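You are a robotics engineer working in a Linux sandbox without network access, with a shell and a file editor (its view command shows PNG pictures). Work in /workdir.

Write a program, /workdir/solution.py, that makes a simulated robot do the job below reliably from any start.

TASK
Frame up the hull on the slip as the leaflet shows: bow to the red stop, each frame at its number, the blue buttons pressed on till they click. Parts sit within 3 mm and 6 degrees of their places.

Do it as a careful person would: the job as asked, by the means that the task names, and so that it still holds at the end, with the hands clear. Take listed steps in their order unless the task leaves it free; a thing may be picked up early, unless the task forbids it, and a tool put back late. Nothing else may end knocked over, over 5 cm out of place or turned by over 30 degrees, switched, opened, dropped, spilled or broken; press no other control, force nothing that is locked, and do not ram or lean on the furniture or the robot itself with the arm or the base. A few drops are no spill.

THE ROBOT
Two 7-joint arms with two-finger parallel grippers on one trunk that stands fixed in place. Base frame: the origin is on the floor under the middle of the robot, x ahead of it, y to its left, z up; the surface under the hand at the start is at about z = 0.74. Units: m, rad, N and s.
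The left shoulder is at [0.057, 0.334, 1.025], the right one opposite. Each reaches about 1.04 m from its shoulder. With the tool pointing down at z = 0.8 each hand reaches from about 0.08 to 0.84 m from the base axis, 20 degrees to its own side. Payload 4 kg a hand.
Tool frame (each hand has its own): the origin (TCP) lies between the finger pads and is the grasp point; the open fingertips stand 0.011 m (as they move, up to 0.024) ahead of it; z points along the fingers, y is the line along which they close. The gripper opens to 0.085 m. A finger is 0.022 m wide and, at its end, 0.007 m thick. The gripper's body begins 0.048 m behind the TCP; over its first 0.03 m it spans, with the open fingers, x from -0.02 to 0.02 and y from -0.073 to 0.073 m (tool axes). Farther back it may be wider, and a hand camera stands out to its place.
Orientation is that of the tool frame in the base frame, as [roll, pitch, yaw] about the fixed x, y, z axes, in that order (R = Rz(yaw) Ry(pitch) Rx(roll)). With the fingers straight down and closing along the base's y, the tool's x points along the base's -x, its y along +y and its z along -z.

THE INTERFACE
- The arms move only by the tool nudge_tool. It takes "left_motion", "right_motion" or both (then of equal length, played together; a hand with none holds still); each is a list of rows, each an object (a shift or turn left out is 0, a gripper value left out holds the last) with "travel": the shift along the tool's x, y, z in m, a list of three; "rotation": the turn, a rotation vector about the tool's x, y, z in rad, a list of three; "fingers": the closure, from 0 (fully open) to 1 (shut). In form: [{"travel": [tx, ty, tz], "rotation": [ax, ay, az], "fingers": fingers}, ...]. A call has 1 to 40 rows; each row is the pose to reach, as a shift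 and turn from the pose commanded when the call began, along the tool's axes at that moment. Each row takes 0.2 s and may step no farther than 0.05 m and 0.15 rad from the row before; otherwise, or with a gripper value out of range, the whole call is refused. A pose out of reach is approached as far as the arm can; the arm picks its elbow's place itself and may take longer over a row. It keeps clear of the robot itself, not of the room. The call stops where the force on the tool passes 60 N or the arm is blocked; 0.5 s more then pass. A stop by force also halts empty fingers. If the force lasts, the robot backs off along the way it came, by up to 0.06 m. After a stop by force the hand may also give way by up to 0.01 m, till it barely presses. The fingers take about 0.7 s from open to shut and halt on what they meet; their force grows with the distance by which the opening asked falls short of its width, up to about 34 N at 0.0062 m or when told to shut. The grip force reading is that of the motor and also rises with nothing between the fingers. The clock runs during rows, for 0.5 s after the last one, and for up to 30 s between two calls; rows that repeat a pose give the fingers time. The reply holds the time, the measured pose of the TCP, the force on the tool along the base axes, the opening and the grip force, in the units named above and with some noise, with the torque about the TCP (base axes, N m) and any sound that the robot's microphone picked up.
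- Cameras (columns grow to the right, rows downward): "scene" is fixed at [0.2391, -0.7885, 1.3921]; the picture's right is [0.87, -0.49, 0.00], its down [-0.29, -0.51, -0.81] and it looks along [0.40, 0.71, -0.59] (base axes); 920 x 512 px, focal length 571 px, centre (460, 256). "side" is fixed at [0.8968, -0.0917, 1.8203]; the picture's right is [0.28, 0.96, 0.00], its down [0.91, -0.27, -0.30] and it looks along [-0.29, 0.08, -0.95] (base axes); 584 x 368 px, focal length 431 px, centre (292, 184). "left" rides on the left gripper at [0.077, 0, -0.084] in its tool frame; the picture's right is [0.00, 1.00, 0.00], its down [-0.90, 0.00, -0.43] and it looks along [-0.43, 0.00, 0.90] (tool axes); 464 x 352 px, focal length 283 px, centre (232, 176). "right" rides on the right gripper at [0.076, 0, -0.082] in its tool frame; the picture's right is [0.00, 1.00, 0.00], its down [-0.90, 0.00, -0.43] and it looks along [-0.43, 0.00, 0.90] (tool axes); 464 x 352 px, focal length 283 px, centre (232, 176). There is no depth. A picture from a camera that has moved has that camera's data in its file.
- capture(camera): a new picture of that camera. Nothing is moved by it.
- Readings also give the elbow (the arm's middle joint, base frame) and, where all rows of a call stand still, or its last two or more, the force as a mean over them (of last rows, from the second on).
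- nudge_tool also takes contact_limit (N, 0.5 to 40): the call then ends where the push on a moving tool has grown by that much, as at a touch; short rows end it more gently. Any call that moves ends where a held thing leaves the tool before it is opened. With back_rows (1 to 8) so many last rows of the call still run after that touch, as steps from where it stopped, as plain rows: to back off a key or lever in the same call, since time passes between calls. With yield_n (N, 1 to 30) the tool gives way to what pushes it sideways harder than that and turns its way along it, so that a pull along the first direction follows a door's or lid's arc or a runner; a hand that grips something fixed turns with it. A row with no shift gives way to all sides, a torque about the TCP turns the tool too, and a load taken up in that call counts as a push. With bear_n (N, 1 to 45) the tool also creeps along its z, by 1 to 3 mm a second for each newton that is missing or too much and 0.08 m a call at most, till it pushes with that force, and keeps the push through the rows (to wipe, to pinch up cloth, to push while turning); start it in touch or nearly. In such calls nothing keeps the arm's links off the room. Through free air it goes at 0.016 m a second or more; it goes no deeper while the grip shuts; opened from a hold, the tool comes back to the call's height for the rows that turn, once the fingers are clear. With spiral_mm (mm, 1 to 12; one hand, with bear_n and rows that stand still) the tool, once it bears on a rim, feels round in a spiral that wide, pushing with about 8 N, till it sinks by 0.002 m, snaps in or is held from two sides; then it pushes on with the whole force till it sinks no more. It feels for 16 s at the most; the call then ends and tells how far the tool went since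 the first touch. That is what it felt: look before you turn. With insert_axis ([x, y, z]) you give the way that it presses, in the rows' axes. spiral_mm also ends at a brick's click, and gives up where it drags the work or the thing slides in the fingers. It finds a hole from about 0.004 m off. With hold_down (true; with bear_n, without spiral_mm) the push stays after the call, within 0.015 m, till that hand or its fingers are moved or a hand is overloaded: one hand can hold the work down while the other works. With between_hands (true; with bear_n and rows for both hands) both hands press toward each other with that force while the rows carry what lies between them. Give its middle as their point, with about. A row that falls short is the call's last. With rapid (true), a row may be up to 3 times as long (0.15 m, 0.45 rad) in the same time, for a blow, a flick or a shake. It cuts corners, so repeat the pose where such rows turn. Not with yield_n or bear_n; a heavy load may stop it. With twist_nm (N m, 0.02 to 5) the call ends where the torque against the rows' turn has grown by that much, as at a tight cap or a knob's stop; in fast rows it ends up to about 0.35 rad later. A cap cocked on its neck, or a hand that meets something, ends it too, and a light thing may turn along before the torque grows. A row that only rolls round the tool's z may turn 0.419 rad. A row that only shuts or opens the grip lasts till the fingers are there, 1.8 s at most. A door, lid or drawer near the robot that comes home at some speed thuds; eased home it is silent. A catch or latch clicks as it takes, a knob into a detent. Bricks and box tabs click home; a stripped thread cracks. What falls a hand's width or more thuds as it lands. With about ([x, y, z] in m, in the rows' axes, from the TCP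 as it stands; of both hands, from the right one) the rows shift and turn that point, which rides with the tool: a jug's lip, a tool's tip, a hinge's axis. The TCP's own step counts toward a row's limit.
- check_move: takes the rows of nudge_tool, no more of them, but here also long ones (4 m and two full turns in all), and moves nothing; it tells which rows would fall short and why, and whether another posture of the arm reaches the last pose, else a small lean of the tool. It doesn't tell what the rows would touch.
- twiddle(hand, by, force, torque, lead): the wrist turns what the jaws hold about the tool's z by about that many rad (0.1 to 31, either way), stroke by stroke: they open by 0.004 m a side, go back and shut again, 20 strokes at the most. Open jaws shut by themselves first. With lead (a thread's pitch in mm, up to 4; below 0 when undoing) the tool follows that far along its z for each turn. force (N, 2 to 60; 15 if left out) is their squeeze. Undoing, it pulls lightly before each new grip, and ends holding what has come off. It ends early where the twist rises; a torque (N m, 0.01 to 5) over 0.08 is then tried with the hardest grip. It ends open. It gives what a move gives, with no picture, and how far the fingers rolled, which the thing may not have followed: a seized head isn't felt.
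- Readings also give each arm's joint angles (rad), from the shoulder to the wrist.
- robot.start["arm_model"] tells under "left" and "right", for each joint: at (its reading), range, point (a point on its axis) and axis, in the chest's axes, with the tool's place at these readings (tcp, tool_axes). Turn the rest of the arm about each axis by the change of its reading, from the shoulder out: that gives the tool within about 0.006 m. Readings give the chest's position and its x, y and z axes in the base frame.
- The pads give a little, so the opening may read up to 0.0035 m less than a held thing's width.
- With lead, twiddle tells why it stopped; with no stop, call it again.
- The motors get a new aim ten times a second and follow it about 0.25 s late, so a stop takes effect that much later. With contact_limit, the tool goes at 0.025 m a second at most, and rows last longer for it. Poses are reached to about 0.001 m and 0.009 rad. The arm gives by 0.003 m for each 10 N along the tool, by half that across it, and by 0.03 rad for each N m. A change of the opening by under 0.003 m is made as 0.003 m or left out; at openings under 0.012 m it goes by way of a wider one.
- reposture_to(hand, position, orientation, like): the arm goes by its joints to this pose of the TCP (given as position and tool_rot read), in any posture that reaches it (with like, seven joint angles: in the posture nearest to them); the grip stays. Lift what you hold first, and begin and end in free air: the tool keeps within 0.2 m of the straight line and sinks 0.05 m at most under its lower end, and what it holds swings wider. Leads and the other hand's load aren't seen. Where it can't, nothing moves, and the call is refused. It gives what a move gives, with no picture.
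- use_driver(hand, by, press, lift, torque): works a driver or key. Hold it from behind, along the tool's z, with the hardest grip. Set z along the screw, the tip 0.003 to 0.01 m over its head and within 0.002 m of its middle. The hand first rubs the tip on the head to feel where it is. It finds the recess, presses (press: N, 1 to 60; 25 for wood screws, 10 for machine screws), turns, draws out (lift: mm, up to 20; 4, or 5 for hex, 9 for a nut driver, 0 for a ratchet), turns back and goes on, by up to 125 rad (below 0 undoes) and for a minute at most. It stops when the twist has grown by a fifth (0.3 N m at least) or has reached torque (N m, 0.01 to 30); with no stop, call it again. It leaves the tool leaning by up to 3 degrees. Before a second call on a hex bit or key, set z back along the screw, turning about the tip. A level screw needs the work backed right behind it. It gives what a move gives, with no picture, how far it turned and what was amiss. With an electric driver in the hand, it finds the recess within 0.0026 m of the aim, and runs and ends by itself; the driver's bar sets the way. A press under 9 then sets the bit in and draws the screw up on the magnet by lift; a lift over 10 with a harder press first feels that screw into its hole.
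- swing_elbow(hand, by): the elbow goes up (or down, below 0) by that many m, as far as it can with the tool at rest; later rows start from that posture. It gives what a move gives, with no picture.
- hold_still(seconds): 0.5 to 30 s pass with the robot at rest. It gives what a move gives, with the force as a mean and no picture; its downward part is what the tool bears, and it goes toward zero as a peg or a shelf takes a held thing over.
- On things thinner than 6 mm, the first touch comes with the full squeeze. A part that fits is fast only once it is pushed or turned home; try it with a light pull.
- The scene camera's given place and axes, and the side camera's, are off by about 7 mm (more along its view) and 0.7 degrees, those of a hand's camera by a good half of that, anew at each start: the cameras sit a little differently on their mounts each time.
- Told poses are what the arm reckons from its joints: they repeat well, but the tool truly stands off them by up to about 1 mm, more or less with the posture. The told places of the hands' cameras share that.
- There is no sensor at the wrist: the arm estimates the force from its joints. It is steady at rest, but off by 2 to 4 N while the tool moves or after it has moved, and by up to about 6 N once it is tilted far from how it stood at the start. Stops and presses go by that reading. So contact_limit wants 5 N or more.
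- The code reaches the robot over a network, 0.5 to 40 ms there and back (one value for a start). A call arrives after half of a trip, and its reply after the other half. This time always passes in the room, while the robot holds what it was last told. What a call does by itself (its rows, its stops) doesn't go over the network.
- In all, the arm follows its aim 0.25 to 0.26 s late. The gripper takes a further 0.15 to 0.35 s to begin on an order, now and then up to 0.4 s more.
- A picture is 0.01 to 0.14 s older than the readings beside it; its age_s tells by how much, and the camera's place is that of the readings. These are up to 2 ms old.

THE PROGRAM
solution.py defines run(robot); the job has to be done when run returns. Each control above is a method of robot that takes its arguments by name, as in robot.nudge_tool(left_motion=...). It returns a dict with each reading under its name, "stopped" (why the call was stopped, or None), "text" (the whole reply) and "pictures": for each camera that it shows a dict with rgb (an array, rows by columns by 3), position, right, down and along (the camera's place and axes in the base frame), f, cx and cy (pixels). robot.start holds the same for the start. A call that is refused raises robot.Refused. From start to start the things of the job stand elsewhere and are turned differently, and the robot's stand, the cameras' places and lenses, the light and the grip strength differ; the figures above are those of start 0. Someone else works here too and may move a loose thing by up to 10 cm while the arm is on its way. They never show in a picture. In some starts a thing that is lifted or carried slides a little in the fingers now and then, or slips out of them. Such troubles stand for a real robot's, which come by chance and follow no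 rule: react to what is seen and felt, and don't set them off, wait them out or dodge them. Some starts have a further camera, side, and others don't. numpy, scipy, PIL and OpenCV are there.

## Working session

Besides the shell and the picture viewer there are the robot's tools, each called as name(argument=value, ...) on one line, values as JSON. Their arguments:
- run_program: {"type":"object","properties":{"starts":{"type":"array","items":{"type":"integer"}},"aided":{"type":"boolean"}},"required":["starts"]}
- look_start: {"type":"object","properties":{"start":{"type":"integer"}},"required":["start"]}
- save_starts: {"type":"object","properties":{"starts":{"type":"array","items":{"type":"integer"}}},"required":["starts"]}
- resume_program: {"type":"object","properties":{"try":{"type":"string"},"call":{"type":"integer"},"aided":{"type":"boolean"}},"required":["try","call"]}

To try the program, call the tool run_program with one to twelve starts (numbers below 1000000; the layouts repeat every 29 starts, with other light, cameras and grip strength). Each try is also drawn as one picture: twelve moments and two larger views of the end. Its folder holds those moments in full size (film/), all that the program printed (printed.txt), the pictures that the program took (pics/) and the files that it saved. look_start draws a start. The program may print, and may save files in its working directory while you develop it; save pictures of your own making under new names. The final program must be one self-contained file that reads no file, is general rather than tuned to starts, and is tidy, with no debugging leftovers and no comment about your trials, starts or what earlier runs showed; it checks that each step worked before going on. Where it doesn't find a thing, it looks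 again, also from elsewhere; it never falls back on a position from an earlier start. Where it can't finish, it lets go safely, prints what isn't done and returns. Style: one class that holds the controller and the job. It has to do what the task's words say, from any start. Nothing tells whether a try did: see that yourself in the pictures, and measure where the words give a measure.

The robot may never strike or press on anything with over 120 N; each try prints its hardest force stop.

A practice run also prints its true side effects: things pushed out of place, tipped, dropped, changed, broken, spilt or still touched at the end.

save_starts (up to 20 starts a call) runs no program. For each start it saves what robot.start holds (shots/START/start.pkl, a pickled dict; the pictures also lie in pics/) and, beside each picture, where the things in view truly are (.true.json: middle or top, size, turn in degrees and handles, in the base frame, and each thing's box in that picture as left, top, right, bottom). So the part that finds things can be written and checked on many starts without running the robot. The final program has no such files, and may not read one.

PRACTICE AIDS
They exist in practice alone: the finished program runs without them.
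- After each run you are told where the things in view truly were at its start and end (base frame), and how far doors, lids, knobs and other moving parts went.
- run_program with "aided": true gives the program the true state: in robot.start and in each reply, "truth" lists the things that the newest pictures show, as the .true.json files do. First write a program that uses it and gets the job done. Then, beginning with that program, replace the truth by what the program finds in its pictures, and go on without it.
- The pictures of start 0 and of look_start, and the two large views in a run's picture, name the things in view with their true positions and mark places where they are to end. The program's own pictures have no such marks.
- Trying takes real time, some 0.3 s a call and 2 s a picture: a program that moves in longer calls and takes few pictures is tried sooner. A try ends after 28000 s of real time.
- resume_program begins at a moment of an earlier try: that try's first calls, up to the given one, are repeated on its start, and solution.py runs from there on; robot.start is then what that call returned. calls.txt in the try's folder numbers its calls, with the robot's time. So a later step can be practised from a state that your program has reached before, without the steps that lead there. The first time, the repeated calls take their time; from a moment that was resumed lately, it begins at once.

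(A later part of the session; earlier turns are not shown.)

```bash
cd /workdir && sed -n 640,1060p solution.py
```

```text
def rim_points(shape, rest):
    """Points on the level edges of a shape resting so: place, outward heading and colour."""
    points, normals = apply(rest, shape.points), shape.normals @ rest[:3, :3].T
    level = np.abs(shape.tangents @ rest[2, :3]) < 0.1
    outward = normals.sum(1)
    upper = (outward[:, 2] > 0.3) & ~blocked(shape, rest, points + 0.3 * MM * outward, Z)
    lower = points[:, 2] < points[:, 2].min() + 0.5 * MM
    good = level & (shape.shade == 0) & (upper | lower & (points[:, 2].max() > points[:, 2].min() + 10 * MM))
    heights = np.round(points[:, 2] / MM)
    good &= [np.sum(good & (heights == height)) > 0.12 * good.sum() for height in heights]
    index = np.flatnonzero(good)
    index = index[np.linspace(0, len(index) - 1, min(len(index), 64)).astype(int)]
    return points[index, :2], heights[index] * MM, heading(outward[index].T), shape.colour[index]


def propose(views, edges, shape, rest, low, high, count):
    """The likeliest poses of a shape that rests so, shifted and turned about the vertical, with its origin in a box."""
    places, heights, headings, colours = rim_points(shape, rest)
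    reach, length = np.linalg.norm(places, axis=1).max(), np.ptp(places[:, 0])
    margin = int(reach / CELL) + 2
    size = np.ceil((high - low) / CELL).astype(int)
    maps = {key: edge_maps(views, edges, *key, low - margin * CELL, size + 2 * margin)
            for key in set(zip(colours, heights))}
    best, best_yaw = np.zeros(size, np.uint16), np.zeros(size)
    half_turn = any(np.allclose((rest @ twin @ inverse(rest))[2, :3], Z) for twin in shape.twins[1:])
    for yaw in np.arange(0, np.pi if half_turn else 2 * np.pi, min(1.5 * CELL / reach, 0.15)):
        cells = np.rint(places @ pose(turn=yaw * Z)[:2, :2].T / CELL).astype(int) + margin
        sectors = np.rint((headings + yaw) * SECTORS / (2 * np.pi)).astype(int) % SECTORS
        score = np.zeros(size, np.uint16)
        for (i, j), sector, key in zip(cells, sectors, zip(colours, heights)):
            score += maps[key][sector, i:i + size[0], j:j + size[1]]
        along = np.rint(0.7 * length * np.array([np.cos(yaw), np.sin(yaw)]) / CELL).astype(int)
        score -= np.minimum(score, np.maximum(np.roll(score, along, (0, 1)), np.roll(score, -along, (0, 1))) // 3)
        best_yaw[score > best] = yaw
        np.maximum(best, score, out=best)
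    found = []
    while len(found) < count and best.max() > 0.15 * 250 * len(places):
        cell = np.array(np.unravel_index(best.argmax(), size))
        found.append(pose((*(low + cell * CELL), 0), best_yaw[tuple(cell)] * Z) @ rest)
        spot = cv2.boxPoints((cell[::-1].tolist(), (10, max(reach / CELL, 10)), -best_yaw[tuple(cell)] / DEG))
        cv2.fillConvexPoly(best, np.rint(spot).astype(np.int32), 0)
    return found


VOXEL = 4 * MM
BEARINGS = unit(np.array([way for way in itertools.product(range(-2, 3), repeat=3)
                          if way > (0, 0, 0) and np.abs(way).max() == 2]))


def wooden_edges(view):
    """A map that names the wooden edge near each pixel; and of each edge, its strength and the bearings it may have."""
    pixels, normals, strength = unexplained(view)
    value = strength * sample(view.stuff, pixels - 1.5 * normals)[:, WOOD]
    order = np.argsort(value)[np.count_nonzero(value < 0.15):]
    pixels, normals, value = pixels[order], normals[order], value[order]
    names = np.zeros(view.size[::-1], np.float32)
    names[pixels[:, 1].astype(int), pixels[:, 0].astype(int)] = np.arange(len(order)) + 1
    planes = unit(np.c_[normals, ((view.centre - pixels) * normals).sum(1) / view.f])
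    bearings = ramp(-np.abs(planes @ chain_pose(view.chain)[:3, :3] @ BEARINGS.T), -0.4, -0.18)
    return cv2.dilate(names, None), np.r_[0, value], np.vstack([0 * bearings[:1], value[:, None] * bearings])


def edge_volume(views, corner, size):
    """Over a block of voxels, for each bearing: how well the views agree on a wooden edge there, from 0 to 6."""
    edges, volume = [wooden_edges(view) for view in views], np.zeros((*size, len(BEARINGS)), np.float32)
    layer = np.stack([*np.indices(2 * size[:2]), np.zeros(2 * size[:2])], -1)
    for height in range(2 * size[2]):
        places = corner + (layer + height * Z - 0.5) * VOXEL / 2
        pixels = [project(view, apply(chain_pose(view.chain), places)).astype(np.float32) for view in views]
        hits = [cv2.remap(names, at, None, cv2.INTER_NEAREST).astype(int) for (names, _, _), at in zip(edges, pixels)]
        i, j = np.nonzero(sum(value[hit] for (_, value, _), hit in zip(edges, hits)) > 1)
        agreed = sum(bearings[hit[i, j]] for (_, _, bearings), hit in zip(edges, hits))
        np.maximum.at(volume, (i // 2, j // 2, height // 2), agreed)
    volume = np.rint(6 * ramp(volume, 1, 0.6 * max(len(views), 3))).astype(np.uint8)
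    volume = np.maximum(volume, maximum_filter(volume, (3, 3, 3, 1)) * 3 // 4)
    return np.ascontiguousarray(volume.transpose(3, 2, 0, 1))


def tumbled(views, shape, low, high, count):
    """The likeliest poses of a shape that may have come to rest anyhow, with its middle in a box."""
    points = shape.points - shape.middle
    index = np.flatnonzero((shape.shade == 0) & (np.abs(points - points.mean(0)).max(1) > 0))
    index = index[np.linspace(0, len(index) - 1, 42).astype(int)]
    points, tangents = points[index], shape.tangents[index]
    length, width = np.abs(points[:, 0]).max(), np.linalg.norm(points[:, 1:], axis=1).max()
    margin, size = int(shape.radius / VOXEL) + 2, np.ceil((high - low) / VOXEL).astype(int)
    volume = edge_volume(views, low - margin * VOXEL * (X + Y), size + (2 * margin, 2 * margin, 0))
    step, steepest = 2 * VOXEL / length, np.arcsin(min((high - low)[2] / 2.4 / length, 1))
    best, height, turns = np.zeros(size[:2], np.uint8), np.zeros(size[:2]), np.zeros((*size[:2], 3))
    angles = np.arange(0, 2 * np.pi, min(2 * VOXEL / width, np.pi / 6))
    pitches = step * np.arange(-(steepest // step), steepest // step + 1)
    for turn in Rotation.from_euler("xyz", list(itertools.product(angles, pitches, np.arange(0, 2 * np.pi, step)))):
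        cells = np.rint(turn.apply(points) / VOXEL).astype(int)
        sunk, room = cells[:, 2].min(), size[2] - np.ptp(cells[:, 2])
        if room > 0:
            score = np.zeros((room, *size[:2]), np.uint8)
            bearings = np.abs(turn.apply(tangents) @ BEARINGS.T).argmax(1).tolist()
            for (i, j, k), bearing in zip((cells + (margin, margin, -sunk)).tolist(), bearings):
                score += volume[bearing, k:k + room, i:i + size[0], j:j + size[1]]
            better = score.max(0) > best
            if better.any():
                best[better], turns[better] = score.max(0)[better], turn.as_rotvec()
                height[better] = score.argmax(0)[better] - sunk
    poses, ends = [], points[::6] + shape.middle
    for i, j in np.transpose(np.unravel_index(np.argsort(255 - best, axis=None), best.shape)):
        middle = low + VOXEL * np.array([i, j, height[i, j]])
        T = pose(middle, turns[i, j]) @ pose(-shape.middle)
        close = [known for known in poses if np.linalg.norm(apply(known, shape.middle) - middle) < 0.03]
        apart_by = [np.abs(apply(T, ends) - apply(known @ twin, ends)).max() for known in close for twin in shape.twins]
        if len(close) < count / 4 and min(apart_by, default=1) > 0.016:
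            poses.append(T)
        if len(poses) == count:
            break
    return poses


def hand_mask(view, covers):
    """1 where the camera's own hand hides the scene."""
    mask = np.zeros(view.size[::-1], np.uint8)
    for shape, chain in covers:
        for solid in shape.solids[:-1]:
            corners = apply(chain_pose(chain), solid.corners)
            pixels = project(view, corners[corners[:, 2] > 0.015])
            cv2.fillConvexPoly(mask, cv2.convexHull(np.rint(pixels).astype(np.int32)), 1)
    return cv2.dilate(mask, None, iterations=2)


def blobs(view, colour, level, width):
    """The places of the blobs in a view's map of a colour that are about that wide at that level."""
    mask = ((colour > 0.5) & (view.hidden == 0)).astype(np.uint8)
    _, _, stats, middles = cv2.connectedComponentsWithStats(cv2.morphologyEx(mask, cv2.MORPH_OPEN, np.ones((3, 3))))
    places = np.c_[on_level(view, middles[1:], level), np.full(len(middles) - 1, level)]
    widths = np.sqrt(stats[1:, cv2.CC_STAT_AREA]) * apply(chain_pose(view.chain), places)[:, 2] / view.f
    return places[(widths > 0.55 * width) & (widths < 1.6 * width)]


def darkness_of_end(view, T, height):
    """How squarely the view faces that end of a button, and how much darker its middle is than its rim."""
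    face = chain_pose(view.chain) @ T @ pose(height * Z)
    facing = -np.sign(height - BUTTON.middle[2]) * face[:3, 2] @ unit(face[:3, 3])
    ring = np.c_[circle(0, 0, MM), np.zeros(20)]
    ring = ring[ring @ T[2, :3] > -0.3 * MM]
    middle, rim = (np.median(sample(view.rgb, project(view, apply(face, radius * ring)))[:, 2]) for radius in (2, 6))
    return facing, 1 - (middle + 5) / (rim + 5)


GRID_STEP = 4 * MM
GRID = np.stack([*np.indices((225, 450)), np.zeros((225, 450))], -1) * GRID_STEP + (0.1, -0.9, 0)


def green_map(views, level):
    """Over the grid at that level: where some view shows the bare mat."""
    green = np.zeros(GRID.shape[:2], np.float32)
    for view in views:
        pixels = project(view, apply(chain_pose(view.chain), GRID + level * Z)).astype(np.float32)
        green = np.maximum(green, cv2.remap(view.mat * (1 - view.hidden), pixels, None, cv2.INTER_LINEAR))
    return (green > 0.6).astype(np.uint8)


def at_grid(values, points):
    cells = np.clip(np.rint((points - GRID[0, 0]) / GRID_STEP).astype(int)[:, :2], 0, np.array(values.shape) - 1)
    return values[cells[:, 0], cells[:, 1]]


def footprint(clouds):
    """Over the grid: the patches that these sets of points span."""
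    covered = np.zeros(GRID.shape[:2], np.uint8)
    for points in filter(len, clouds):
        cells = np.rint((points - GRID[0, 0])[:, 1::-1] / GRID_STEP).astype(np.int32)
        cv2.fillConvexPoly(covered, cv2.convexHull(np.ascontiguousarray(cells)), 1)
    return covered


def middle_of_mat(views, level):
    """The middle of the largest green patch, or None."""
    green = cv2.morphologyEx(green_map(views, level), cv2.MORPH_OPEN, np.ones((4, 4)))
    labels = cv2.connectedComponents(cv2.dilate(green, None, iterations=6))[1] * green
    if np.count_nonzero(labels) < 3000:
        return None
    inner = GRID[labels == np.bincount(labels[labels > 0]).argmax()]
    return np.percentile(inner, (0.5, 99.5), axis=0).mean(0) + level * Z


def leaflet_pose(views, T):
    """The pose near this one at which the views show most white just inside the page's outline, and least outside."""
    def outline(inset):
        length, half = PAGE_SIZE / (1, 2) - inset
        corners = np.c_[rectangle(inset, length, -half, half), np.zeros(4)] * MM
        return apply(PAGE, np.linspace(corners, np.roll(corners, 1, axis=0), 16, endpoint=False).reshape(-1, 3))

    ranges = np.linspace(-0.1, 0.1, 11), np.linspace(-0.2, 0.2, 17), np.linspace(-0.35, 0.35, 11)
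    steps = np.array(list(itertools.product(*ranges)))
    for span, inset in ((1, 20), (0.2, 8), (0.06, 4)):
        poses, score = np.array([T @ pose((x, y, 0), yaw * Z) for x, y, yaw in span * steps]), -np.abs(steps).sum(1)
        points = np.array([[apply(one, rim) for one in poses] for rim in (outline(inset), outline(-inset))])
        for view in views:
            pixels = project(view, apply(chain_pose(view.chain), points))
            colourless = ramp(view.rgb.min(2) / (view.rgb.max(2) + 1), 0.62, 0.78)
            white = sample(colourless * ramp(view.rgb[..., 1], 70, 110), pixels)
            score += ((white[0] - white[1]) * ((pixels > 0) & (pixels < view.size)).all((0, 3))).sum(1)
        T = poses[score.argmax()]
    return T

# ---------------------------------------------------------------- the arms' reach

HAND_LENGTH = 0.31


def arm_model(start, hand):
    model = start["arm_model"][hand]
    chest = pose_from_axes(start["chest position"], *np.array(start["chest axes"], float))
    tool = pose_from_axes(model["tcp"], *np.array(model["tool_axes"], float))
    return Record(at=np.array(model["at"]), range=np.array(model["range"]), tool=chest @ tool,
                  points=apply(chest, model["point"]), axes=unit(np.array(model["axis"]) @ chest[:3, :3].T))


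def forward(arm, joints):
    """The tool's pose at these joint angles, its Jacobian, and a point on each joint's axis."""
    T, points, axes = np.eye(4), np.zeros((7, 3)), np.zeros((7, 3))
    for k in range(7):
        points[k], axes[k] = apply(T, arm.points[k]), T[:3, :3] @ arm.axes[k]
        T = T @ turned(arm.axes[k] * (joints[k] - arm.at[k]), arm.points[k])
    T = T @ arm.tool
    return T, np.vstack([np.cross(axes, T[:3, 3] - points).T, axes.T]), points


def posture(arm, target):
    """Joint angles for a tool pose, with the elbow up and room left in every joint. None if there are none."""
    wrist = apply(target, -HAND_LENGTH * Z) - arm.points[1]
    if not 0.29 < np.linalg.norm(wrist) < 0.716:
        return None
    joints = np.array([-heading(wrist), 0.5, 0, 1.5, 0, 1.1, 0])
    joints[6] = (joints[0] * -1 - heading(target[:, 0]) + np.pi) % (2 * np.pi) - np.pi
    for _ in range(25):
        T, jacobian, _ = forward(arm, joints)
        error = np.r_[target[:3, 3] - T[:3, 3], 0.3 * turn_of(target @ inverse(T)), -0.1 * joints[2]]
        if np.abs(error).max() < 0.002:
            if joints[5] < 0:
                joints[4:] = joints[4] + np.pi, -joints[5], joints[6] + np.pi
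            joints = (joints + np.pi) % (2 * np.pi) - np.pi
            room = np.ptp(arm.range, axis=1) / 2 - np.abs(joints - arm.range.mean(1))
            return joints if room.min() > 0.13 and joints[5] > 0.2 else None
        system = np.vstack([jacobian * np.c_[[1, 1, 1, 0.3, 0.3, 0.3]], 0.1 * np.eye(7)[2]])
        step = system.T @ np.linalg.solve(system @ system.T + 1e-4 * np.eye(7), error)
        joints += step * min(1, 0.6 / np.abs(step).max())
    return None


def arm_line(arm, joints):
    """Points along the middle of the arm, from the shoulder to the gripper's body."""
    tool, _, points = forward(arm, joints)
    corners = [points[1], points[3], points[5], apply(tool, -0.16 * Z)]
    return np.vstack([np.linspace(a, b, 10) for a, b in zip(corners, corners[1:])])


def apart(line, other):
    return np.linalg.norm(line[:, None] - other, axis=2).min()


def between(start, end, shift=0.04, turn=0.12):
    """Poses on the straight way from start (left out) to end, no farther apart than these steps."""
    step = offset(start, end)
    count = int(np.ceil(max(np.linalg.norm(step[:3]) / shift, np.linalg.norm(step[3:]) / turn, 1e-6)))
    return [start @ pose(step[:3] * k / count, step[3:] * k / count) for k in range(1, count + 1)]


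def swing(start, end):
    """Postures on the way from one (left out) to another, with the joints turning evenly."""
    return np.linspace(start, end, int(np.abs((end - start) * (3, 3, 2, 2, 1, 1, 1)).max() / 0.15) + 2)[1:]

# ---------------------------------------------------------------- the parts and the ways to hold them

COMPASS = np.c_[circle(0, 0, 1, 24), np.zeros(24)]


def pinch(spot, closing, toward, tilt, width, opening, cost=0.0, beyond=6):
    """A grasp in a part's axes: the pads come in that way, leaning about the closing line, till they reach the spot."""
    along = pose(turn=tilt * DEG * closing)[:3, :3] @ toward
    across = np.cross(closing, along)
    deepest = (PAD * MM @ [across @ toward, along @ toward]).max()
    tip = np.array(spot) * MM + beyond * MM * (along - (along @ toward) * toward) - deepest * toward
    return Record(T=pose_from_axes(tip - fingertip(width * MM) * along, across, closing, along),
                  width=width * MM, opening=opening * MM, cost=cost)


def from_above(spots, closing, width, opening):
    return [pinch(spot, side * closing, -Z, tilt, width, opening, abs(spot[0]) / 50 + (spot[2] - spots[0][2]) / 5)
            for spot in spots for side in (1, -1) for tilt in range(-36, 37, 12)]


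def has_purchase(grasp, rim):
    """Whether both pads come to lie well on the rim (mm), and not merely with their edges."""
    x, y, z = apply(inverse(grasp.T), rim * MM).T / MM
    covered = y[inside(PAD * (0.85, 1) + (0, fingertip(grasp.width) / MM - 2.2), np.c_[x, z])]
    return len(covered) > 0 and np.ptp(covered) > grasp.width / MM - 0.3


def by_edges(shape, places):
    """Grasps across a plate that lies on a face or is propped up. Each place is an axis and how far along it."""
    plate, found = shape.solids[0], []
    rim, normal = np.vstack([edge[0] for edge in prism_edges(plate, MM)]) / MM, plate.axes[:3, 2]
    for (axis, place), face, roll in itertools.product(places, (1, -1), range(-36, 37, 12)):
        closing, toward = apply(pose(turn=roll * DEG * axis), [np.cross(normal, axis), face * normal])
        strip = rim[np.abs(rim @ axis - place) < 9]
        across, width = strip @ closing, np.ptp(strip @ closing)
        for depth, play, cost in ((4, 9, 0), (0.3, 9, 0.4), (0.3, 4.5, 1.8)):
            spot = place * axis + (across.min() + width / 2) * closing + ((strip @ toward).max() + depth) * toward
            cost += abs(place) / 100 + abs(roll) / 30 + 0.6 * axis[2]
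            grasps = [pinch(spot, side * closing, toward, tilt, width, width + play, cost)
                      for side in (1, -1) for tilt in (0, -20, 20)]
            found += [grasp for grasp in grasps if grasp.opening < OPEN and has_purchase(grasp, strip)]
    return found


def by_faces(shape):
    """Grasps all round the rim of a plate that leans on something."""
    plate, found = shape.solids[0], []
    corners = cv2.convexHull(np.float32(plate.outline / MM))[:, 0]
    normal, middle = plate.axes[:3, 2], (plate.low + plate.high) / 2 / MM
    for start, end in zip(corners, np.roll(corners, -1, axis=0)):
        inward = np.cross(normal, apply(plate.axes, [*unit(end - start), 0]))
        count = int(np.linalg.norm(end - start) / 30 + 0.6)
        for place in np.linspace(start, end, 2 * count + 1)[1::2]:
            for depth, opening, cost in ((12, 16, 1), (5.5, 10, 2.5)):
                spot = apply(plate.axes, [*place, middle]) + depth * inward
                found += [pinch(spot, side * normal, inward, tilt, PLY, opening, cost)
                          for side in (1, -1) for tilt in (0, -35, 35)]
    return [grasp for grasp in found if not clash(hand_bodies(grasp.T, grasp.opening)[:1], [(shape, np.eye(4))], MM)]


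def button_grasps():
    """By its side, deep or shallow and at a slant from either end; and by its two ends."""
    width, middle = 2 * BUTTON_RADIUS, BUTTON_HEIGHT / 2
    slants = [(0, 3.5), (0, -1.5), (12, 3.5), (24, 4), (24, -1.5), (36, 4.5), (48, 5), (60, 5)]
    by_side = [pinch((0, 0, middle - end * depth), Y, -end * Z, side * tilt, width, 29, (depth < 0) * 0.7, 3)
               for end in (1, -1) for tilt, depth in slants for side in (1, -1)[:1 + (tilt > 0)]]
    by_ends = [pinch((0, 0.6, middle), side * Z, -Y, tilt, BUTTON_HEIGHT, 25, 0, 4)
               for side in (1, -1) for tilt in (0, -22, 22)]
    return by_side + by_ends


def make_part(name, kind, shape, seat, depth, grasps, across=()):
    """Seat is its pose in the hull, depth how far it travels down into it. The grasps can seat it; a plate
    that has fallen is taken across at those places or by its rim. T is its pose in its holder's axes."""
    places = [(X, x) for x in across] + [(Z, FRAME_HEIGHT - 2)] * (kind == "frame")
    rescues = by_edges(shape, places) + by_faces(shape) if places else []
    return Record(name=name, kind=kind, shape=shape, seat=seat, depth=depth * MM, grasps=grasps, rescues=rescues,
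                  T=None, holder=None, near=None, grasp=None, taken_from=None, tried=[], tries=0, offered=False,
                  seated=False)


def kit():
    """The parts in the leaflet's order."""
    def at(x, y, z, yaw=0):
        return pose(np.array([x, y, z]) * MM, yaw * DEG * Z)

    grasps = from_above([(x, 0, 32) for x in (0, -45, 45, -90, 90)], Y, PLY, 22)
    parts = [make_part("keel", "keel", KEEL, at(0.1, 0, 0), 10, grasps, (-95, -57, 57, 95))]
    for k, x in enumerate(STATIONS):
        seat, grasps = at(x, 0, KEEL_TOP - FRAME_HEIGHT, 90), from_above([(18, 0, 30)], Y, PLY, 20)
        parts.append(make_part(f"frame {k + 1}", "frame", FRAMES[k], seat, FRAME_HEIGHT, grasps, (-13, 0)))
    for name, y in (("port stringer", NOTCH), ("starboard stringer", -NOTCH)):
        seat = at(-19, y, KEEL_TOP - STRINGER_HEIGHT)
        grasps = from_above([(x, 0, z) for x in (0, 38, 76) for z in (4, 8.5)], Y, PLY, 18)
        parts.append(make_part(name, "stringer", STRINGER, seat, STRINGER_HEIGHT, grasps, (0, 40, 80, 110)))
    for name, shape, x, hatch, across in (("aft deck", AFT_DECK, -81, 40, -75), ("fore deck", FORE_DECK, 84, 26, 20)):
        grasps = from_above([(0, 0, 7)], Y, 28, 44) + from_above([(0, 0, 7)], X, hatch, hatch + 16)
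        parts.append(make_part(name, name, shape, at(x, 0, KEEL_TOP), 13, grasps, [across]))
    for name, x in (("aft button", PEGS[0]), ("fore button", PEGS[-1])):
        parts.append(make_part(name, "button", BUTTON, at(x, 0, KEEL_TOP + PLY), 9, button_grasps()))
    return parts


def resting(shape, turn, level, spot=(0, 0, 0)):
    """The pose of a shape that is turned so and rests on that level, with its middle over that spot."""
    T = pose(spot, turn) @ pose(-shape.middle)
    return raised(T, level - lowest([(shape, T)]))


def strain(joints):
    """How awkward a posture is: the arm stretched, or the wrist near the end of its turn."""
    return 3 * max(0, 0.9 - joints[3]) + 2 * max(0, abs(joints[6]) - 2.3) + 2 * max(0, abs(joints[5]) - 1.7)


def vantage(target, azimuth, slant, distance):
    """The pose of a camera that looks at the target from that side, so far off the vertical, over its fingers."""
    along = -pose(turn=azimuth * DEG * Z)[:3, :3] @ [np.sin(slant * DEG), 0, np.cos(slant * DEG)]
    down = unit(Z - along[2] * along)
    return pose_from_axes(target - distance * along, np.cross(down, along), down, along)


def upright_tool(at, azimuth):
    """The tool pointing down, with its camera on that side."""
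    return pose(at, azimuth * DEG * Z) @ pose(turn=np.pi * X)


def backed_off(tool, height):
    """The tool's pose drawn back to that height over itself, as steeply as what is between its fingers allows."""
    way = Z - tool[2, 1] * tool[:3, 1]
    return pose(way * height / way[2]) @ tool

# ---------------------------------------------------------------- the robot and its job

CLEARANCE = 0.135
ARM_WIDTH = 0.09
HOVER = 0.02
RELEASE = 7 * MM
SEEN = 0.38
SURE = 0.5
RISKY = 1.5
TRIES = 14


def other(hand):
    return "right" if hand == "left" else "left"


def side_of(hand):
    return 1 if hand == "left" else -1
```

```bash
cd /workdir && sed -n 1060,1470p solution.py
```

```text
def distinct(things):
    return list({id(thing): thing for thing in things}.values())


def matching(holds, others):
    """The pairs of holds that have the same hand in the same grasp."""
    return [(a, b) for a in holds for b in others if a.hand == b.hand and a.grasp is b.grasp]


def supposed(shape, T):
    """A thing of that shape that may be at rest at that pose."""
    return Record(shape=shape, T=T, holder=None)


def approach(tool, gap):
    """The hand at a pose and on its way down to it."""
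    return [body for height in (0, 0.02, 0.05) for body in hand_bodies(backed_off(tool, height), gap)]


class Shipwright:
    """Moves the arms, keeps track of the parts and builds the hull.

    A step that goes wrong raises RuntimeError; the job then clears the hands, looks again and goes on.
    """

    def __init__(self, robot):
        self.robot = robot
        self.reading = robot.start
        self.arms = {hand: arm_model(robot.start, hand) for hand in HANDS}
        self.mounts = {hand: Record(T=inverse(self.tool(hand)) @ make_view(robot.start["pictures"][hand]).told)
                       for hand in HANDS}
        self.parts = kit()
        self.keel = self.parts[0]
        self.slip = Record(name="slip", shape=SLIP, T=None, holder=None)
        self.mat = Record(name="mat", shape=MAT, T=pose((0.5, 0, 0.74 + MAT_THICKNESS * MM)), holder=None)
        self.leaflet = Record(T=pose((0.75, 0, 0.74)))
        self.bare = np.zeros(GRID.shape[:2], np.uint8)
        self.doubtful = []
        self.barred = []
        self.clicks = 0

    # ------------------------------------------------------------ what is where

    def tool(self, hand):
        turn = Rotation.from_euler("xyz", self.reading[hand + "_tool_rot"])
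        return pose(self.reading[hand + "_position"], turn.as_rotvec())

    def gap(self, hand):
        return float(np.clip(self.reading[hand + "_finger_gap"], 0, OPEN))

    def joints(self, hand):
        return np.array(self.reading[hand + "_joint angles"])

    @property
    def level(self):
        return self.mat.T[2, 3]

    def things(self):
        return [thing for thing in (self.mat, self.slip, *self.parts) if thing.T is not None]

    def hull(self):
        return [self.slip, *(part for part in self.parts if part.holder in ("slip", "keel"))]

    def held(self, hand):
        return [part for part in self.parts if part.holder == hand]

    def carriers(self, holder):
        """The things under a part, from the table up."""
        return {"slip": [self.slip], "keel": [self.slip, self.keel]}.get(holder, [])

    def holder_pose(self, holder):
        return self.tool(holder) if holder in HANDS else chain_pose(self.carriers(holder))

    def where(self, thing):
        return self.holder_pose(thing.holder) @ thing.T

    def middle(self, thing):
        return apply(self.where(thing), thing.shape.middle)

    def give(self, part, holder):
        part.T, part.holder = inverse(self.holder_pose(holder)) @ self.where(part), holder

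    def forget(self, part):
        if part.T is not None:
            part.near = self.middle(part)
        part.T = part.holder = None

    def lose(self, part, why):
        self.forget(part)
        raise RuntimeError(why)

    def goal(self, part):
        """Where the part is to go: the keel into the groove, all else onto the keel as it stands."""
        return self.slip.T @ part.seat if part is self.keel else self.where(self.keel) @ part.seat

    def obstacles(self, *but):
        """The things at rest on the mat and the table, and the wall at the table's left end."""
        things = [thing for thing in self.things()[1:] if thing.holder not in HANDS and id(thing) not in map(id, but)]
        return [(thing.shape, self.where(thing)) for thing in things] + [(LEAFLET, self.leaflet.T), (WALL, self.mat.T)]

    def on_mat(self, points, margin):
        return (np.abs(apply(inverse(self.mat.T), points)[..., :2]) < MAT_HALF * MM + margin).all(-1)

    def on_table(self, points):
        """Whether points are surely on the table, whose edges lie close to the mat but for its far side."""
        return self.on_mat(points, 0) | self.on_mat(points - 0.25 * X, 0)

    def floor(self, points):
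        return self.level - MAT_THICKNESS * MM * ~self.on_mat(points, 2 * MM)

    def parking(self, hand):
        return upright_tool([0.36, min(side_of(hand) * 0.56, self.mat.T[1, 3] + 0.57), 1.02], 0)

    def carried(self, hand, tool):
        return hand_bodies(tool, self.gap(hand)) + [(part.shape, tool @ part.T) for part in self.held(hand)]

    def aloft(self, tool, bodies):
        """The tool's pose raised till these bodies clear all on the table."""
        return raised(tool, max(0, self.level + CLEARANCE - lowest(bodies)))

    # ------------------------------------------------------------ moving

    def call(self, control, **arguments):
        """Runs a control and tells whether it was stopped. Counts clicks and notices a part that has slipped out."""
        self.reading = getattr(self.robot, control)(**arguments)
        self.clicks += "snap" in str(self.reading.get("heard"))
        stopped = self.reading["stopped"]
        if "left the tool" in str(stopped):
            self.reading = self.robot.hold_still(seconds=1)
        for hand in HANDS:
            for part in self.held(hand):
                if self.gap(hand) < 0.7 * part.grasp.width - 1.8 * MM:
                    self.forget(part)
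                    self.fingers(hand, self.gap(hand) + 0.012)
                    raise RuntimeError("it slipped out of the fingers")
        return bool(stopped)

    def follow(self, hand, waypoints, **options):
        steps = [offset(self.tool(hand), waypoint) for waypoint in (*waypoints, waypoints[-1])]
        rows = [{"travel": list(step[:3]), "rotation": list(step[3:])} for step in steps]
        return self.call("nudge_tool", **{hand + "_motion": rows}, **options)

    def move(self, hand, target, guard=None, step=0.04):
        """Moves straight to the target. With a guard (N) it ends at a touch."""
        start = self.tool(hand)
        way = between(start, target, max(step, np.linalg.norm((target - start)[:3, 3]) / 38))
        return self.follow(hand, way, **({"contact_limit": guard} if guard else {}))

    def settle(self, hand, target):
        """Moves as near to the target as the arm's steps allow."""
        for _ in range(3):
            shift, turn = (target - self.tool(hand))[:3, 3], offset(self.tool(hand), target)[3:]
            if np.linalg.norm(shift[:2]) < 0.55 * MM and abs(shift[2]) < 1.5 * MM and np.abs(turn).max() < 0.006:
                return
            if self.move(hand, target):
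                raise RuntimeError("the arm was stopped")

    def fingers(self, hand, gap):
        if abs(gap - self.gap(hand)) > 1 * MM:
            self.call("nudge_tool", **{hand + "_motion": [{"fingers": float(1 - gap / OPEN)}] * 2})

    def rise(self, hand):
        tool = self.tool(hand)
        above = self.aloft(tool, self.carried(hand, tool))
        if above[2, 3] > tool[2, 3] + 5 * MM and self.move(hand, above, step=0.025):
            raise RuntimeError("the arm was stopped on its way up")

    def is_free(self, hand, joints, margin=12 * MM):
        """Whether the arm, its hand and its load are clear of everything in this posture."""
        bodies, second = self.carried(hand, forward(self.arms[hand], joints)[0]), other(hand)
        return (lowest(bodies) > self.level + 0.05
                and self.arms_apart(hand, joints, self.joints(second)) > ARM_WIDTH + 3 * margin
                and not clash(bodies, self.obstacles() + self.carried(second, self.tool(second)), margin))

    def arms_apart(self, hand, joints, other_joints):
        return apart(arm_line(self.arms[hand], joints), arm_line(self.arms[other(hand)], other_joints))

    def route(self, hand, target, margin=12 * MM):
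        """Poses with postures that lead to the target by free swings of the joints, or None."""
        if any(np.abs(target - tool).max() < 0.03 for tool in self.barred):
            return None
        detours, outward = [[]], side_of(hand) * 0.12
        for shift in ((-0.08, 0, 0.03), (0, 0, 0.08), (-0.16, 0, 0.08), (0.08, 0, 0.08), (0, outward, 0.05)):
            ends = [pose(shift) @ end for end in (self.tool(hand), target)]
            detours += [ends[:1], ends[1:], ends]
        for detour in detours:
            stops = [(tool, posture(self.arms[hand], tool)) for tool in (*detour, target)]
            corners = [self.joints(hand), *(joints for _, joints in stops)]
            if all(joints is not None for joints in corners):
                way = np.vstack([swing(start, end) for start, end in zip(corners, corners[1:])])
                if all(self.is_free(hand, joints, margin) for joints in way):
                    return stops
        return None

    def travel(self, hand, target):
        """Takes the hand up and over to a pose in free air."""
        self.rise(hand)
        stops = self.route(hand, target) or self.route(hand, target, 3 * MM)
        if stops is None:
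            raise RuntimeError(f"the {hand} arm has no free way")
        for tool, joints in stops:
            self.swing_to(hand, tool, joints)

    def swing_to(self, hand, tool, joints, splits=3):
        """Swings the joints to this posture; a swing that is refused is made in halves."""
        place, angles = list(tool[:3, 3]), list(Rotation.from_matrix(tool[:3, :3]).as_euler("xyz"))
        try:
            if self.call("reposture_to", hand=hand, position=place, orientation=angles, like=list(joints)):
                self.barred += [tool] * ("force" in str(self.reading["stopped"]))
                raise RuntimeError(f"the {hand} arm was stopped on its way")
        except self.robot.Refused:
            if not splits:
                raise
            halfway = (self.joints(hand) + joints) / 2
            self.swing_to(hand, forward(self.arms[hand], halfway)[0], halfway, splits - 1)
            self.swing_to(hand, tool, joints, splits - 1)

    def can_travel(self, hand, tool):
        joints = posture(self.arms[hand], tool)
        return joints is not None and self.is_free(hand, joints) and self.route(hand, tool) is not None

    def park(self, hand):
        if np.linalg.norm((self.tool(hand) - self.parking(hand))[:3, 3]) > 0.02:
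            self.travel(hand, self.parking(hand))

    def within_reach(self, hand, tool):
        """The tool's pose, shifted along the table as little as the arm needs."""
        outward = unit((tool[:3, 3] - self.arms[hand].points[1]) * (1, 1, 0))
        for shift in sorted(np.arange(-0.3, 0.2, 0.02), key=abs):
            if posture(self.arms[hand], pose(shift * outward) @ tool) is not None:
                return pose(shift * outward) @ tool
        return tool

    # ------------------------------------------------------------ seeing

    def look(self, hand):
        view = make_view(self.robot.capture(camera=hand)["pictures"][hand])
        view.hand, view.tool, view.other_tool = hand, Record(T=self.tool(hand)), self.tool(other(hand))
        view.chain = [back(self.mounts[hand]), back(view.tool)]
        view.gripper = gripper_shape(round(self.gap(hand), 4))
        view.covers = [(view.gripper, view.chain[:1])]
        view.covers += [(shape, view.chain + [T]) for shape, T in hand_bodies(view.other_tool, self.gap(other(hand)))]
        view.covers.append((LEAFLET, view.chain + [self.leaflet]))
        view.hidden = hand_mask(view, view.covers[:1])
        return view

    def viewpoint(self, hand, target, azimuth, slant, distance):
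        """The tool's pose that puts its camera at that vantage."""
        return vantage(target, azimuth, slant, distance) @ inverse(self.mounts[hand].T)

    def look_from(self, hand, tools, gap=OPEN):
        """Pictures from those of the poses that the arm can get to, as they are asked for."""
        self.park(other(hand))
        for tool in tools:
            self.rise(hand)
            if self.can_travel(hand, tool):
                self.travel(hand, tool)
                self.fingers(hand, gap)
                self.call("hold_still", seconds=0.5)
                yield self.look(hand)

    def chain(self, view, thing):
        if thing.holder == view.hand:
            return [view.chain[0], thing]
        return view.chain + ([view.other_tool] if thing.holder in HANDS else self.carriers(thing.holder)) + [thing]

    def sightings(self, views, things):
        def covers(view, thing):
            others = [cover for cover in self.things() if cover is not thing]
            return view.covers + [(cover.shape, self.chain(view, cover)) for cover in others]

        return [sighting(view, thing.shape, self.chain(view, thing), covers(view, thing))
                for view in views for thing in things]

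    def fit(self, views, thing, shift, yaw, reach, lift=1.0, tilt=0.7, ends=0.2):
        """Fits the pose of a thing at rest to the views, and tells how well they bear it out.
        It may be off by that shift and lift (mm), yaw and tilt (degrees), and by that reach in pixels.
        It counts against the fit if less than that share of the edges at its ends agree."""
        seen = self.sightings(views, self.hull() if thing is self.slip else [thing])
        up = np.abs(self.where(thing)[2, :3])
        loosen(thing, (1 - up) * shift + up * lift, (1 - up) * tilt + up * yaw)
        search(seen, [thing], reach)
        weakest = refine(seen, [thing])
        lone = len(views) > 3 and sum(support([one]) > 0.25 for one in seen) < 2
        return support(seen) - max(0, ends - weakest) - 0.15 * lone

    # ------------------------------------------------------------ finding things

    def overview(self, round_):
        """Pictures of the whole mat; each round looks from other places."""
        spots = [[(0.10, 0.10, 0), (0.0, 0.13, -90), (-0.02, 0.52, 90)], [(-0.14, 0.03, -70), (0.05, 0.35, 0)],
                 [(0.10, 0.2, 60), (0.14, 0.42, 45)], [(-0.14, 0.25, 90), (-0.08, 0.3, -60)]][round_]
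        views = []
        for hand in HANDS:
            side, camera = side_of(hand), pose(-self.mounts[hand].T[0, 3] * X)
            tools = [upright_tool(self.mat.T[:3, 3] + (x, side * y, 0.27), side * azimuth) @ camera
                     for x, y, azimuth in spots]
            views += self.look_from(hand, [self.within_reach(hand, tool) for tool in tools])
        return views

    def region(self, margin):
        """The near right and the far left corner of the mat with a margin."""
        return self.mat.T[:2, 3] + np.outer((-1, 1), MAT_HALF * MM + margin)

    def find_slip(self, views):
        """Finds the slip, with what stands on it. Each view offers places, and all views judge the likeliest."""
        def judge(T, judges):
            fits = []
            for view in judges:
                self.slip.T = T
                share = self.fit([view], self.slip, 5, 1.5, 10, 3, 0.3)
                seen = self.sightings([view], self.hull())
                fits.append((share, sum(len(visible_edges(one)) for one in seen), self.slip.T))
            share = sum(share * count for share, count, _ in fits) / max(sum(count for _, count, _ in fits), 400)
            return share, max(fits, key=lambda one: one[0] * one[1])[2]

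        before, level, offers = self.slip.T, self.level + BOARD * MM, []
        stops = np.vstack([blobs(view, view.stuff[..., RED], level + STOP[2], 0.024) for view in views])
        for view in views:
            claim(view, [])
            places = propose([view], [unexplained(view)], SLIP, pose(level * Z), *self.region(0.05), 2)
            for T, turn in itertools.product(places, (0, np.pi)):
                T = T @ pose(turn=turn * Z)
                off = apply(inverse(T), stops) - STOP
                off = off[(np.abs(off) < (0.15, 0.015, 0.01)).all(1)]
                offers.append(judge(T @ pose(np.median(off, axis=0) * X) if len(off) else T, [view]))
        found = [judge(T, views) for _, T in sorted(offers, key=lambda one: -one[0])[:4]]
        share, self.slip.T = max([(SEEN, before), *found], key=lambda one: one[0])
        return share > SEEN

    def calibrate(self, views):
        """Finds how each camera sits on its hand, from the finger pads and from the slip seen from three sides."""
        def pads(view):
            return sighting(view, view.gripper, view.chain[:1], keep=view.gripper.plain)

        close = []
        for hand in HANDS:
            for azimuth, gap in ((0, OPEN), (-65, 0.03), (65, 0.02)):
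                tool = upright_tool(self.slip.T[:3, 3] + (-0.01, side_of(hand) * 0.06, CLEARANCE + 0.005), azimuth)
                close += self.look_from(hand, [self.within_reach(hand, tool)], gap)
            own = [pads(view) for view in views + close if view.hand == hand]
            search(own, [loosen(self.mounts[hand], 5, 0.5)], 24)
            refine(own, [self.mounts[hand]])
        if self.fit(close, self.slip, 4, 1, 14, 3, 0.1) < SURE and not self.find_slip(close):
            raise RuntimeError("the slip was lost from sight")
        self.slip.T = pose(self.slip.T[:3, 3], heading(self.slip.T[:, 0]) * Z)
        self.mat.T[2, 3] = self.slip.T[2, 3] - BOARD * MM
        views = views + close
        seen = self.sightings(views, [self.slip]) + [pads(view) for view in views]
        unknowns = [loosen(self.slip, 3, (0.002, 0.002, 1)), *self.mounts.values()]
        unknowns += [loosen(view.tool, 0.4, 0.12) for view in views]
        refine(seen, unknowns, (3, 2, 1.5, 1, 0.7, 0.6))
        self.mat.T[2, 3] = self.slip.T[2, 3] - BOARD * MM
        self.fit(views, self.mat, 5, 0.5, 10, 0.005, 0.001)
        for view in views:
            view.hidden = hand_mask(view, view.covers[:1])
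        return views

    def rests(self, part, stray):
        """How a part may rest: its turn, the level under it, and how unsure its height and tilt are."""
        if "deck" in part.kind:
            return [(0 * X, self.level + height, 5, 6) for height in (0.008, 0, 0.02)[:3 if stray else 1]]
        levels = [self.level, self.level - MAT_THICKNESS * MM][:2 if stray else 1]
        flat = [90 * DEG * X, -90 * DEG * X][:2 if part is self.keel else 1] if stray else []
        return [(0 * X, level, 1, 0.7) for level in levels] + [(turn, level, 3, 2) for turn in flat for level in levels]

    def find_kind(self, views, group, stray, bar):
        """Finds as many as it can of these parts of one kind; frames are told apart by their outlines."""
        for view in views:
            claim(view, self.sightings([view], self.things()))
        edges, found = [unexplained(view) for view in views], []
        region = self.region(0.12 if stray or "deck" in group[0].kind else -0.002)
        count = 12 * (1 + stray) if group[0].kind == "stringer" else 3 + len(group) // (1 + stray)
        for part in {id(part.shape): part for part in group}.values():
            for turn, level, lift, tilt in self.rests(part, stray):
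                for T in propose(views, edges, part.shape, resting(part.shape, turn, level), *region, count):
                    trial = supposed(part.shape, T)
                    share = self.fit(views, trial, 4, 2.5, 10, lift, tilt)
                    if stray and share > 0.25:
                        share = self.fit(views, trial, (10, 2, 2), 1, 20, lift / 2, tilt / 2, ends=0.4)
                    found.append((share - self.doubt(trial), trial))
        for share, trial in sorted(found, key=lambda one: -one[0]):
            waiting = [part for part in group if part.T is None and part.shape is trial.shape]
            sure = share > bar if stray else share > SURE and not self.doubt(trial)
            if sure and waiting and not self.is_taken(trial):
                waiting[0].T = trial.T

    def blue_spots(self, view, level):
        """Where a view shows blue spots that may be buttons at that level, but for those drawn on the leaflet."""
        spots, camera = blobs(view, view.blue, level, 2 * BUTTON_RADIUS * MM), inverse(chain_pose(view.chain))[:3, 3]
        drawn = blocked(LEAFLET, self.leaflet.T, spots + 0.015 * unit(spots - camera), camera)
        return spots[self.on_mat(spots, 0.15) & ~drawn]

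    def find_buttons(self, views, group, heights=(4,)):
        """Finds the blue spots that several views agree on. How a button lies is seen later, from close by."""
        found = []
        for height in heights:
            spots = np.vstack([self.blue_spots(view, self.level + height * MM) for view in views])
            for near in np.linalg.norm(spots[:, None] - spots, axis=2) < 0.011:
                middle = spots[near].mean(0)
                in_slip = within(SLIP, apply(inverse(self.slip.T), middle[None]), 0.015 * (height < BOARD))[0]
                scatter = np.linalg.norm(spots[near].std(0)) / 0.005
                votes = near.sum() * (1 - 0.8 * in_slip) - scatter - 2 * self.sought_in_vain(BUTTON, middle)
                found.append((votes, supposed(BUTTON, pose(middle - BUTTON.middle))))
        for votes, trial in sorted(found, key=lambda one: -one[0]):
            waiting = [part for part in group if part.T is None]
            if waiting and not self.is_taken(trial) and (votes > 1.3 or len(heights) == 1):
                waiting[0].T = trial.T

    def find_tumbled(self, views, shape, spot):
```

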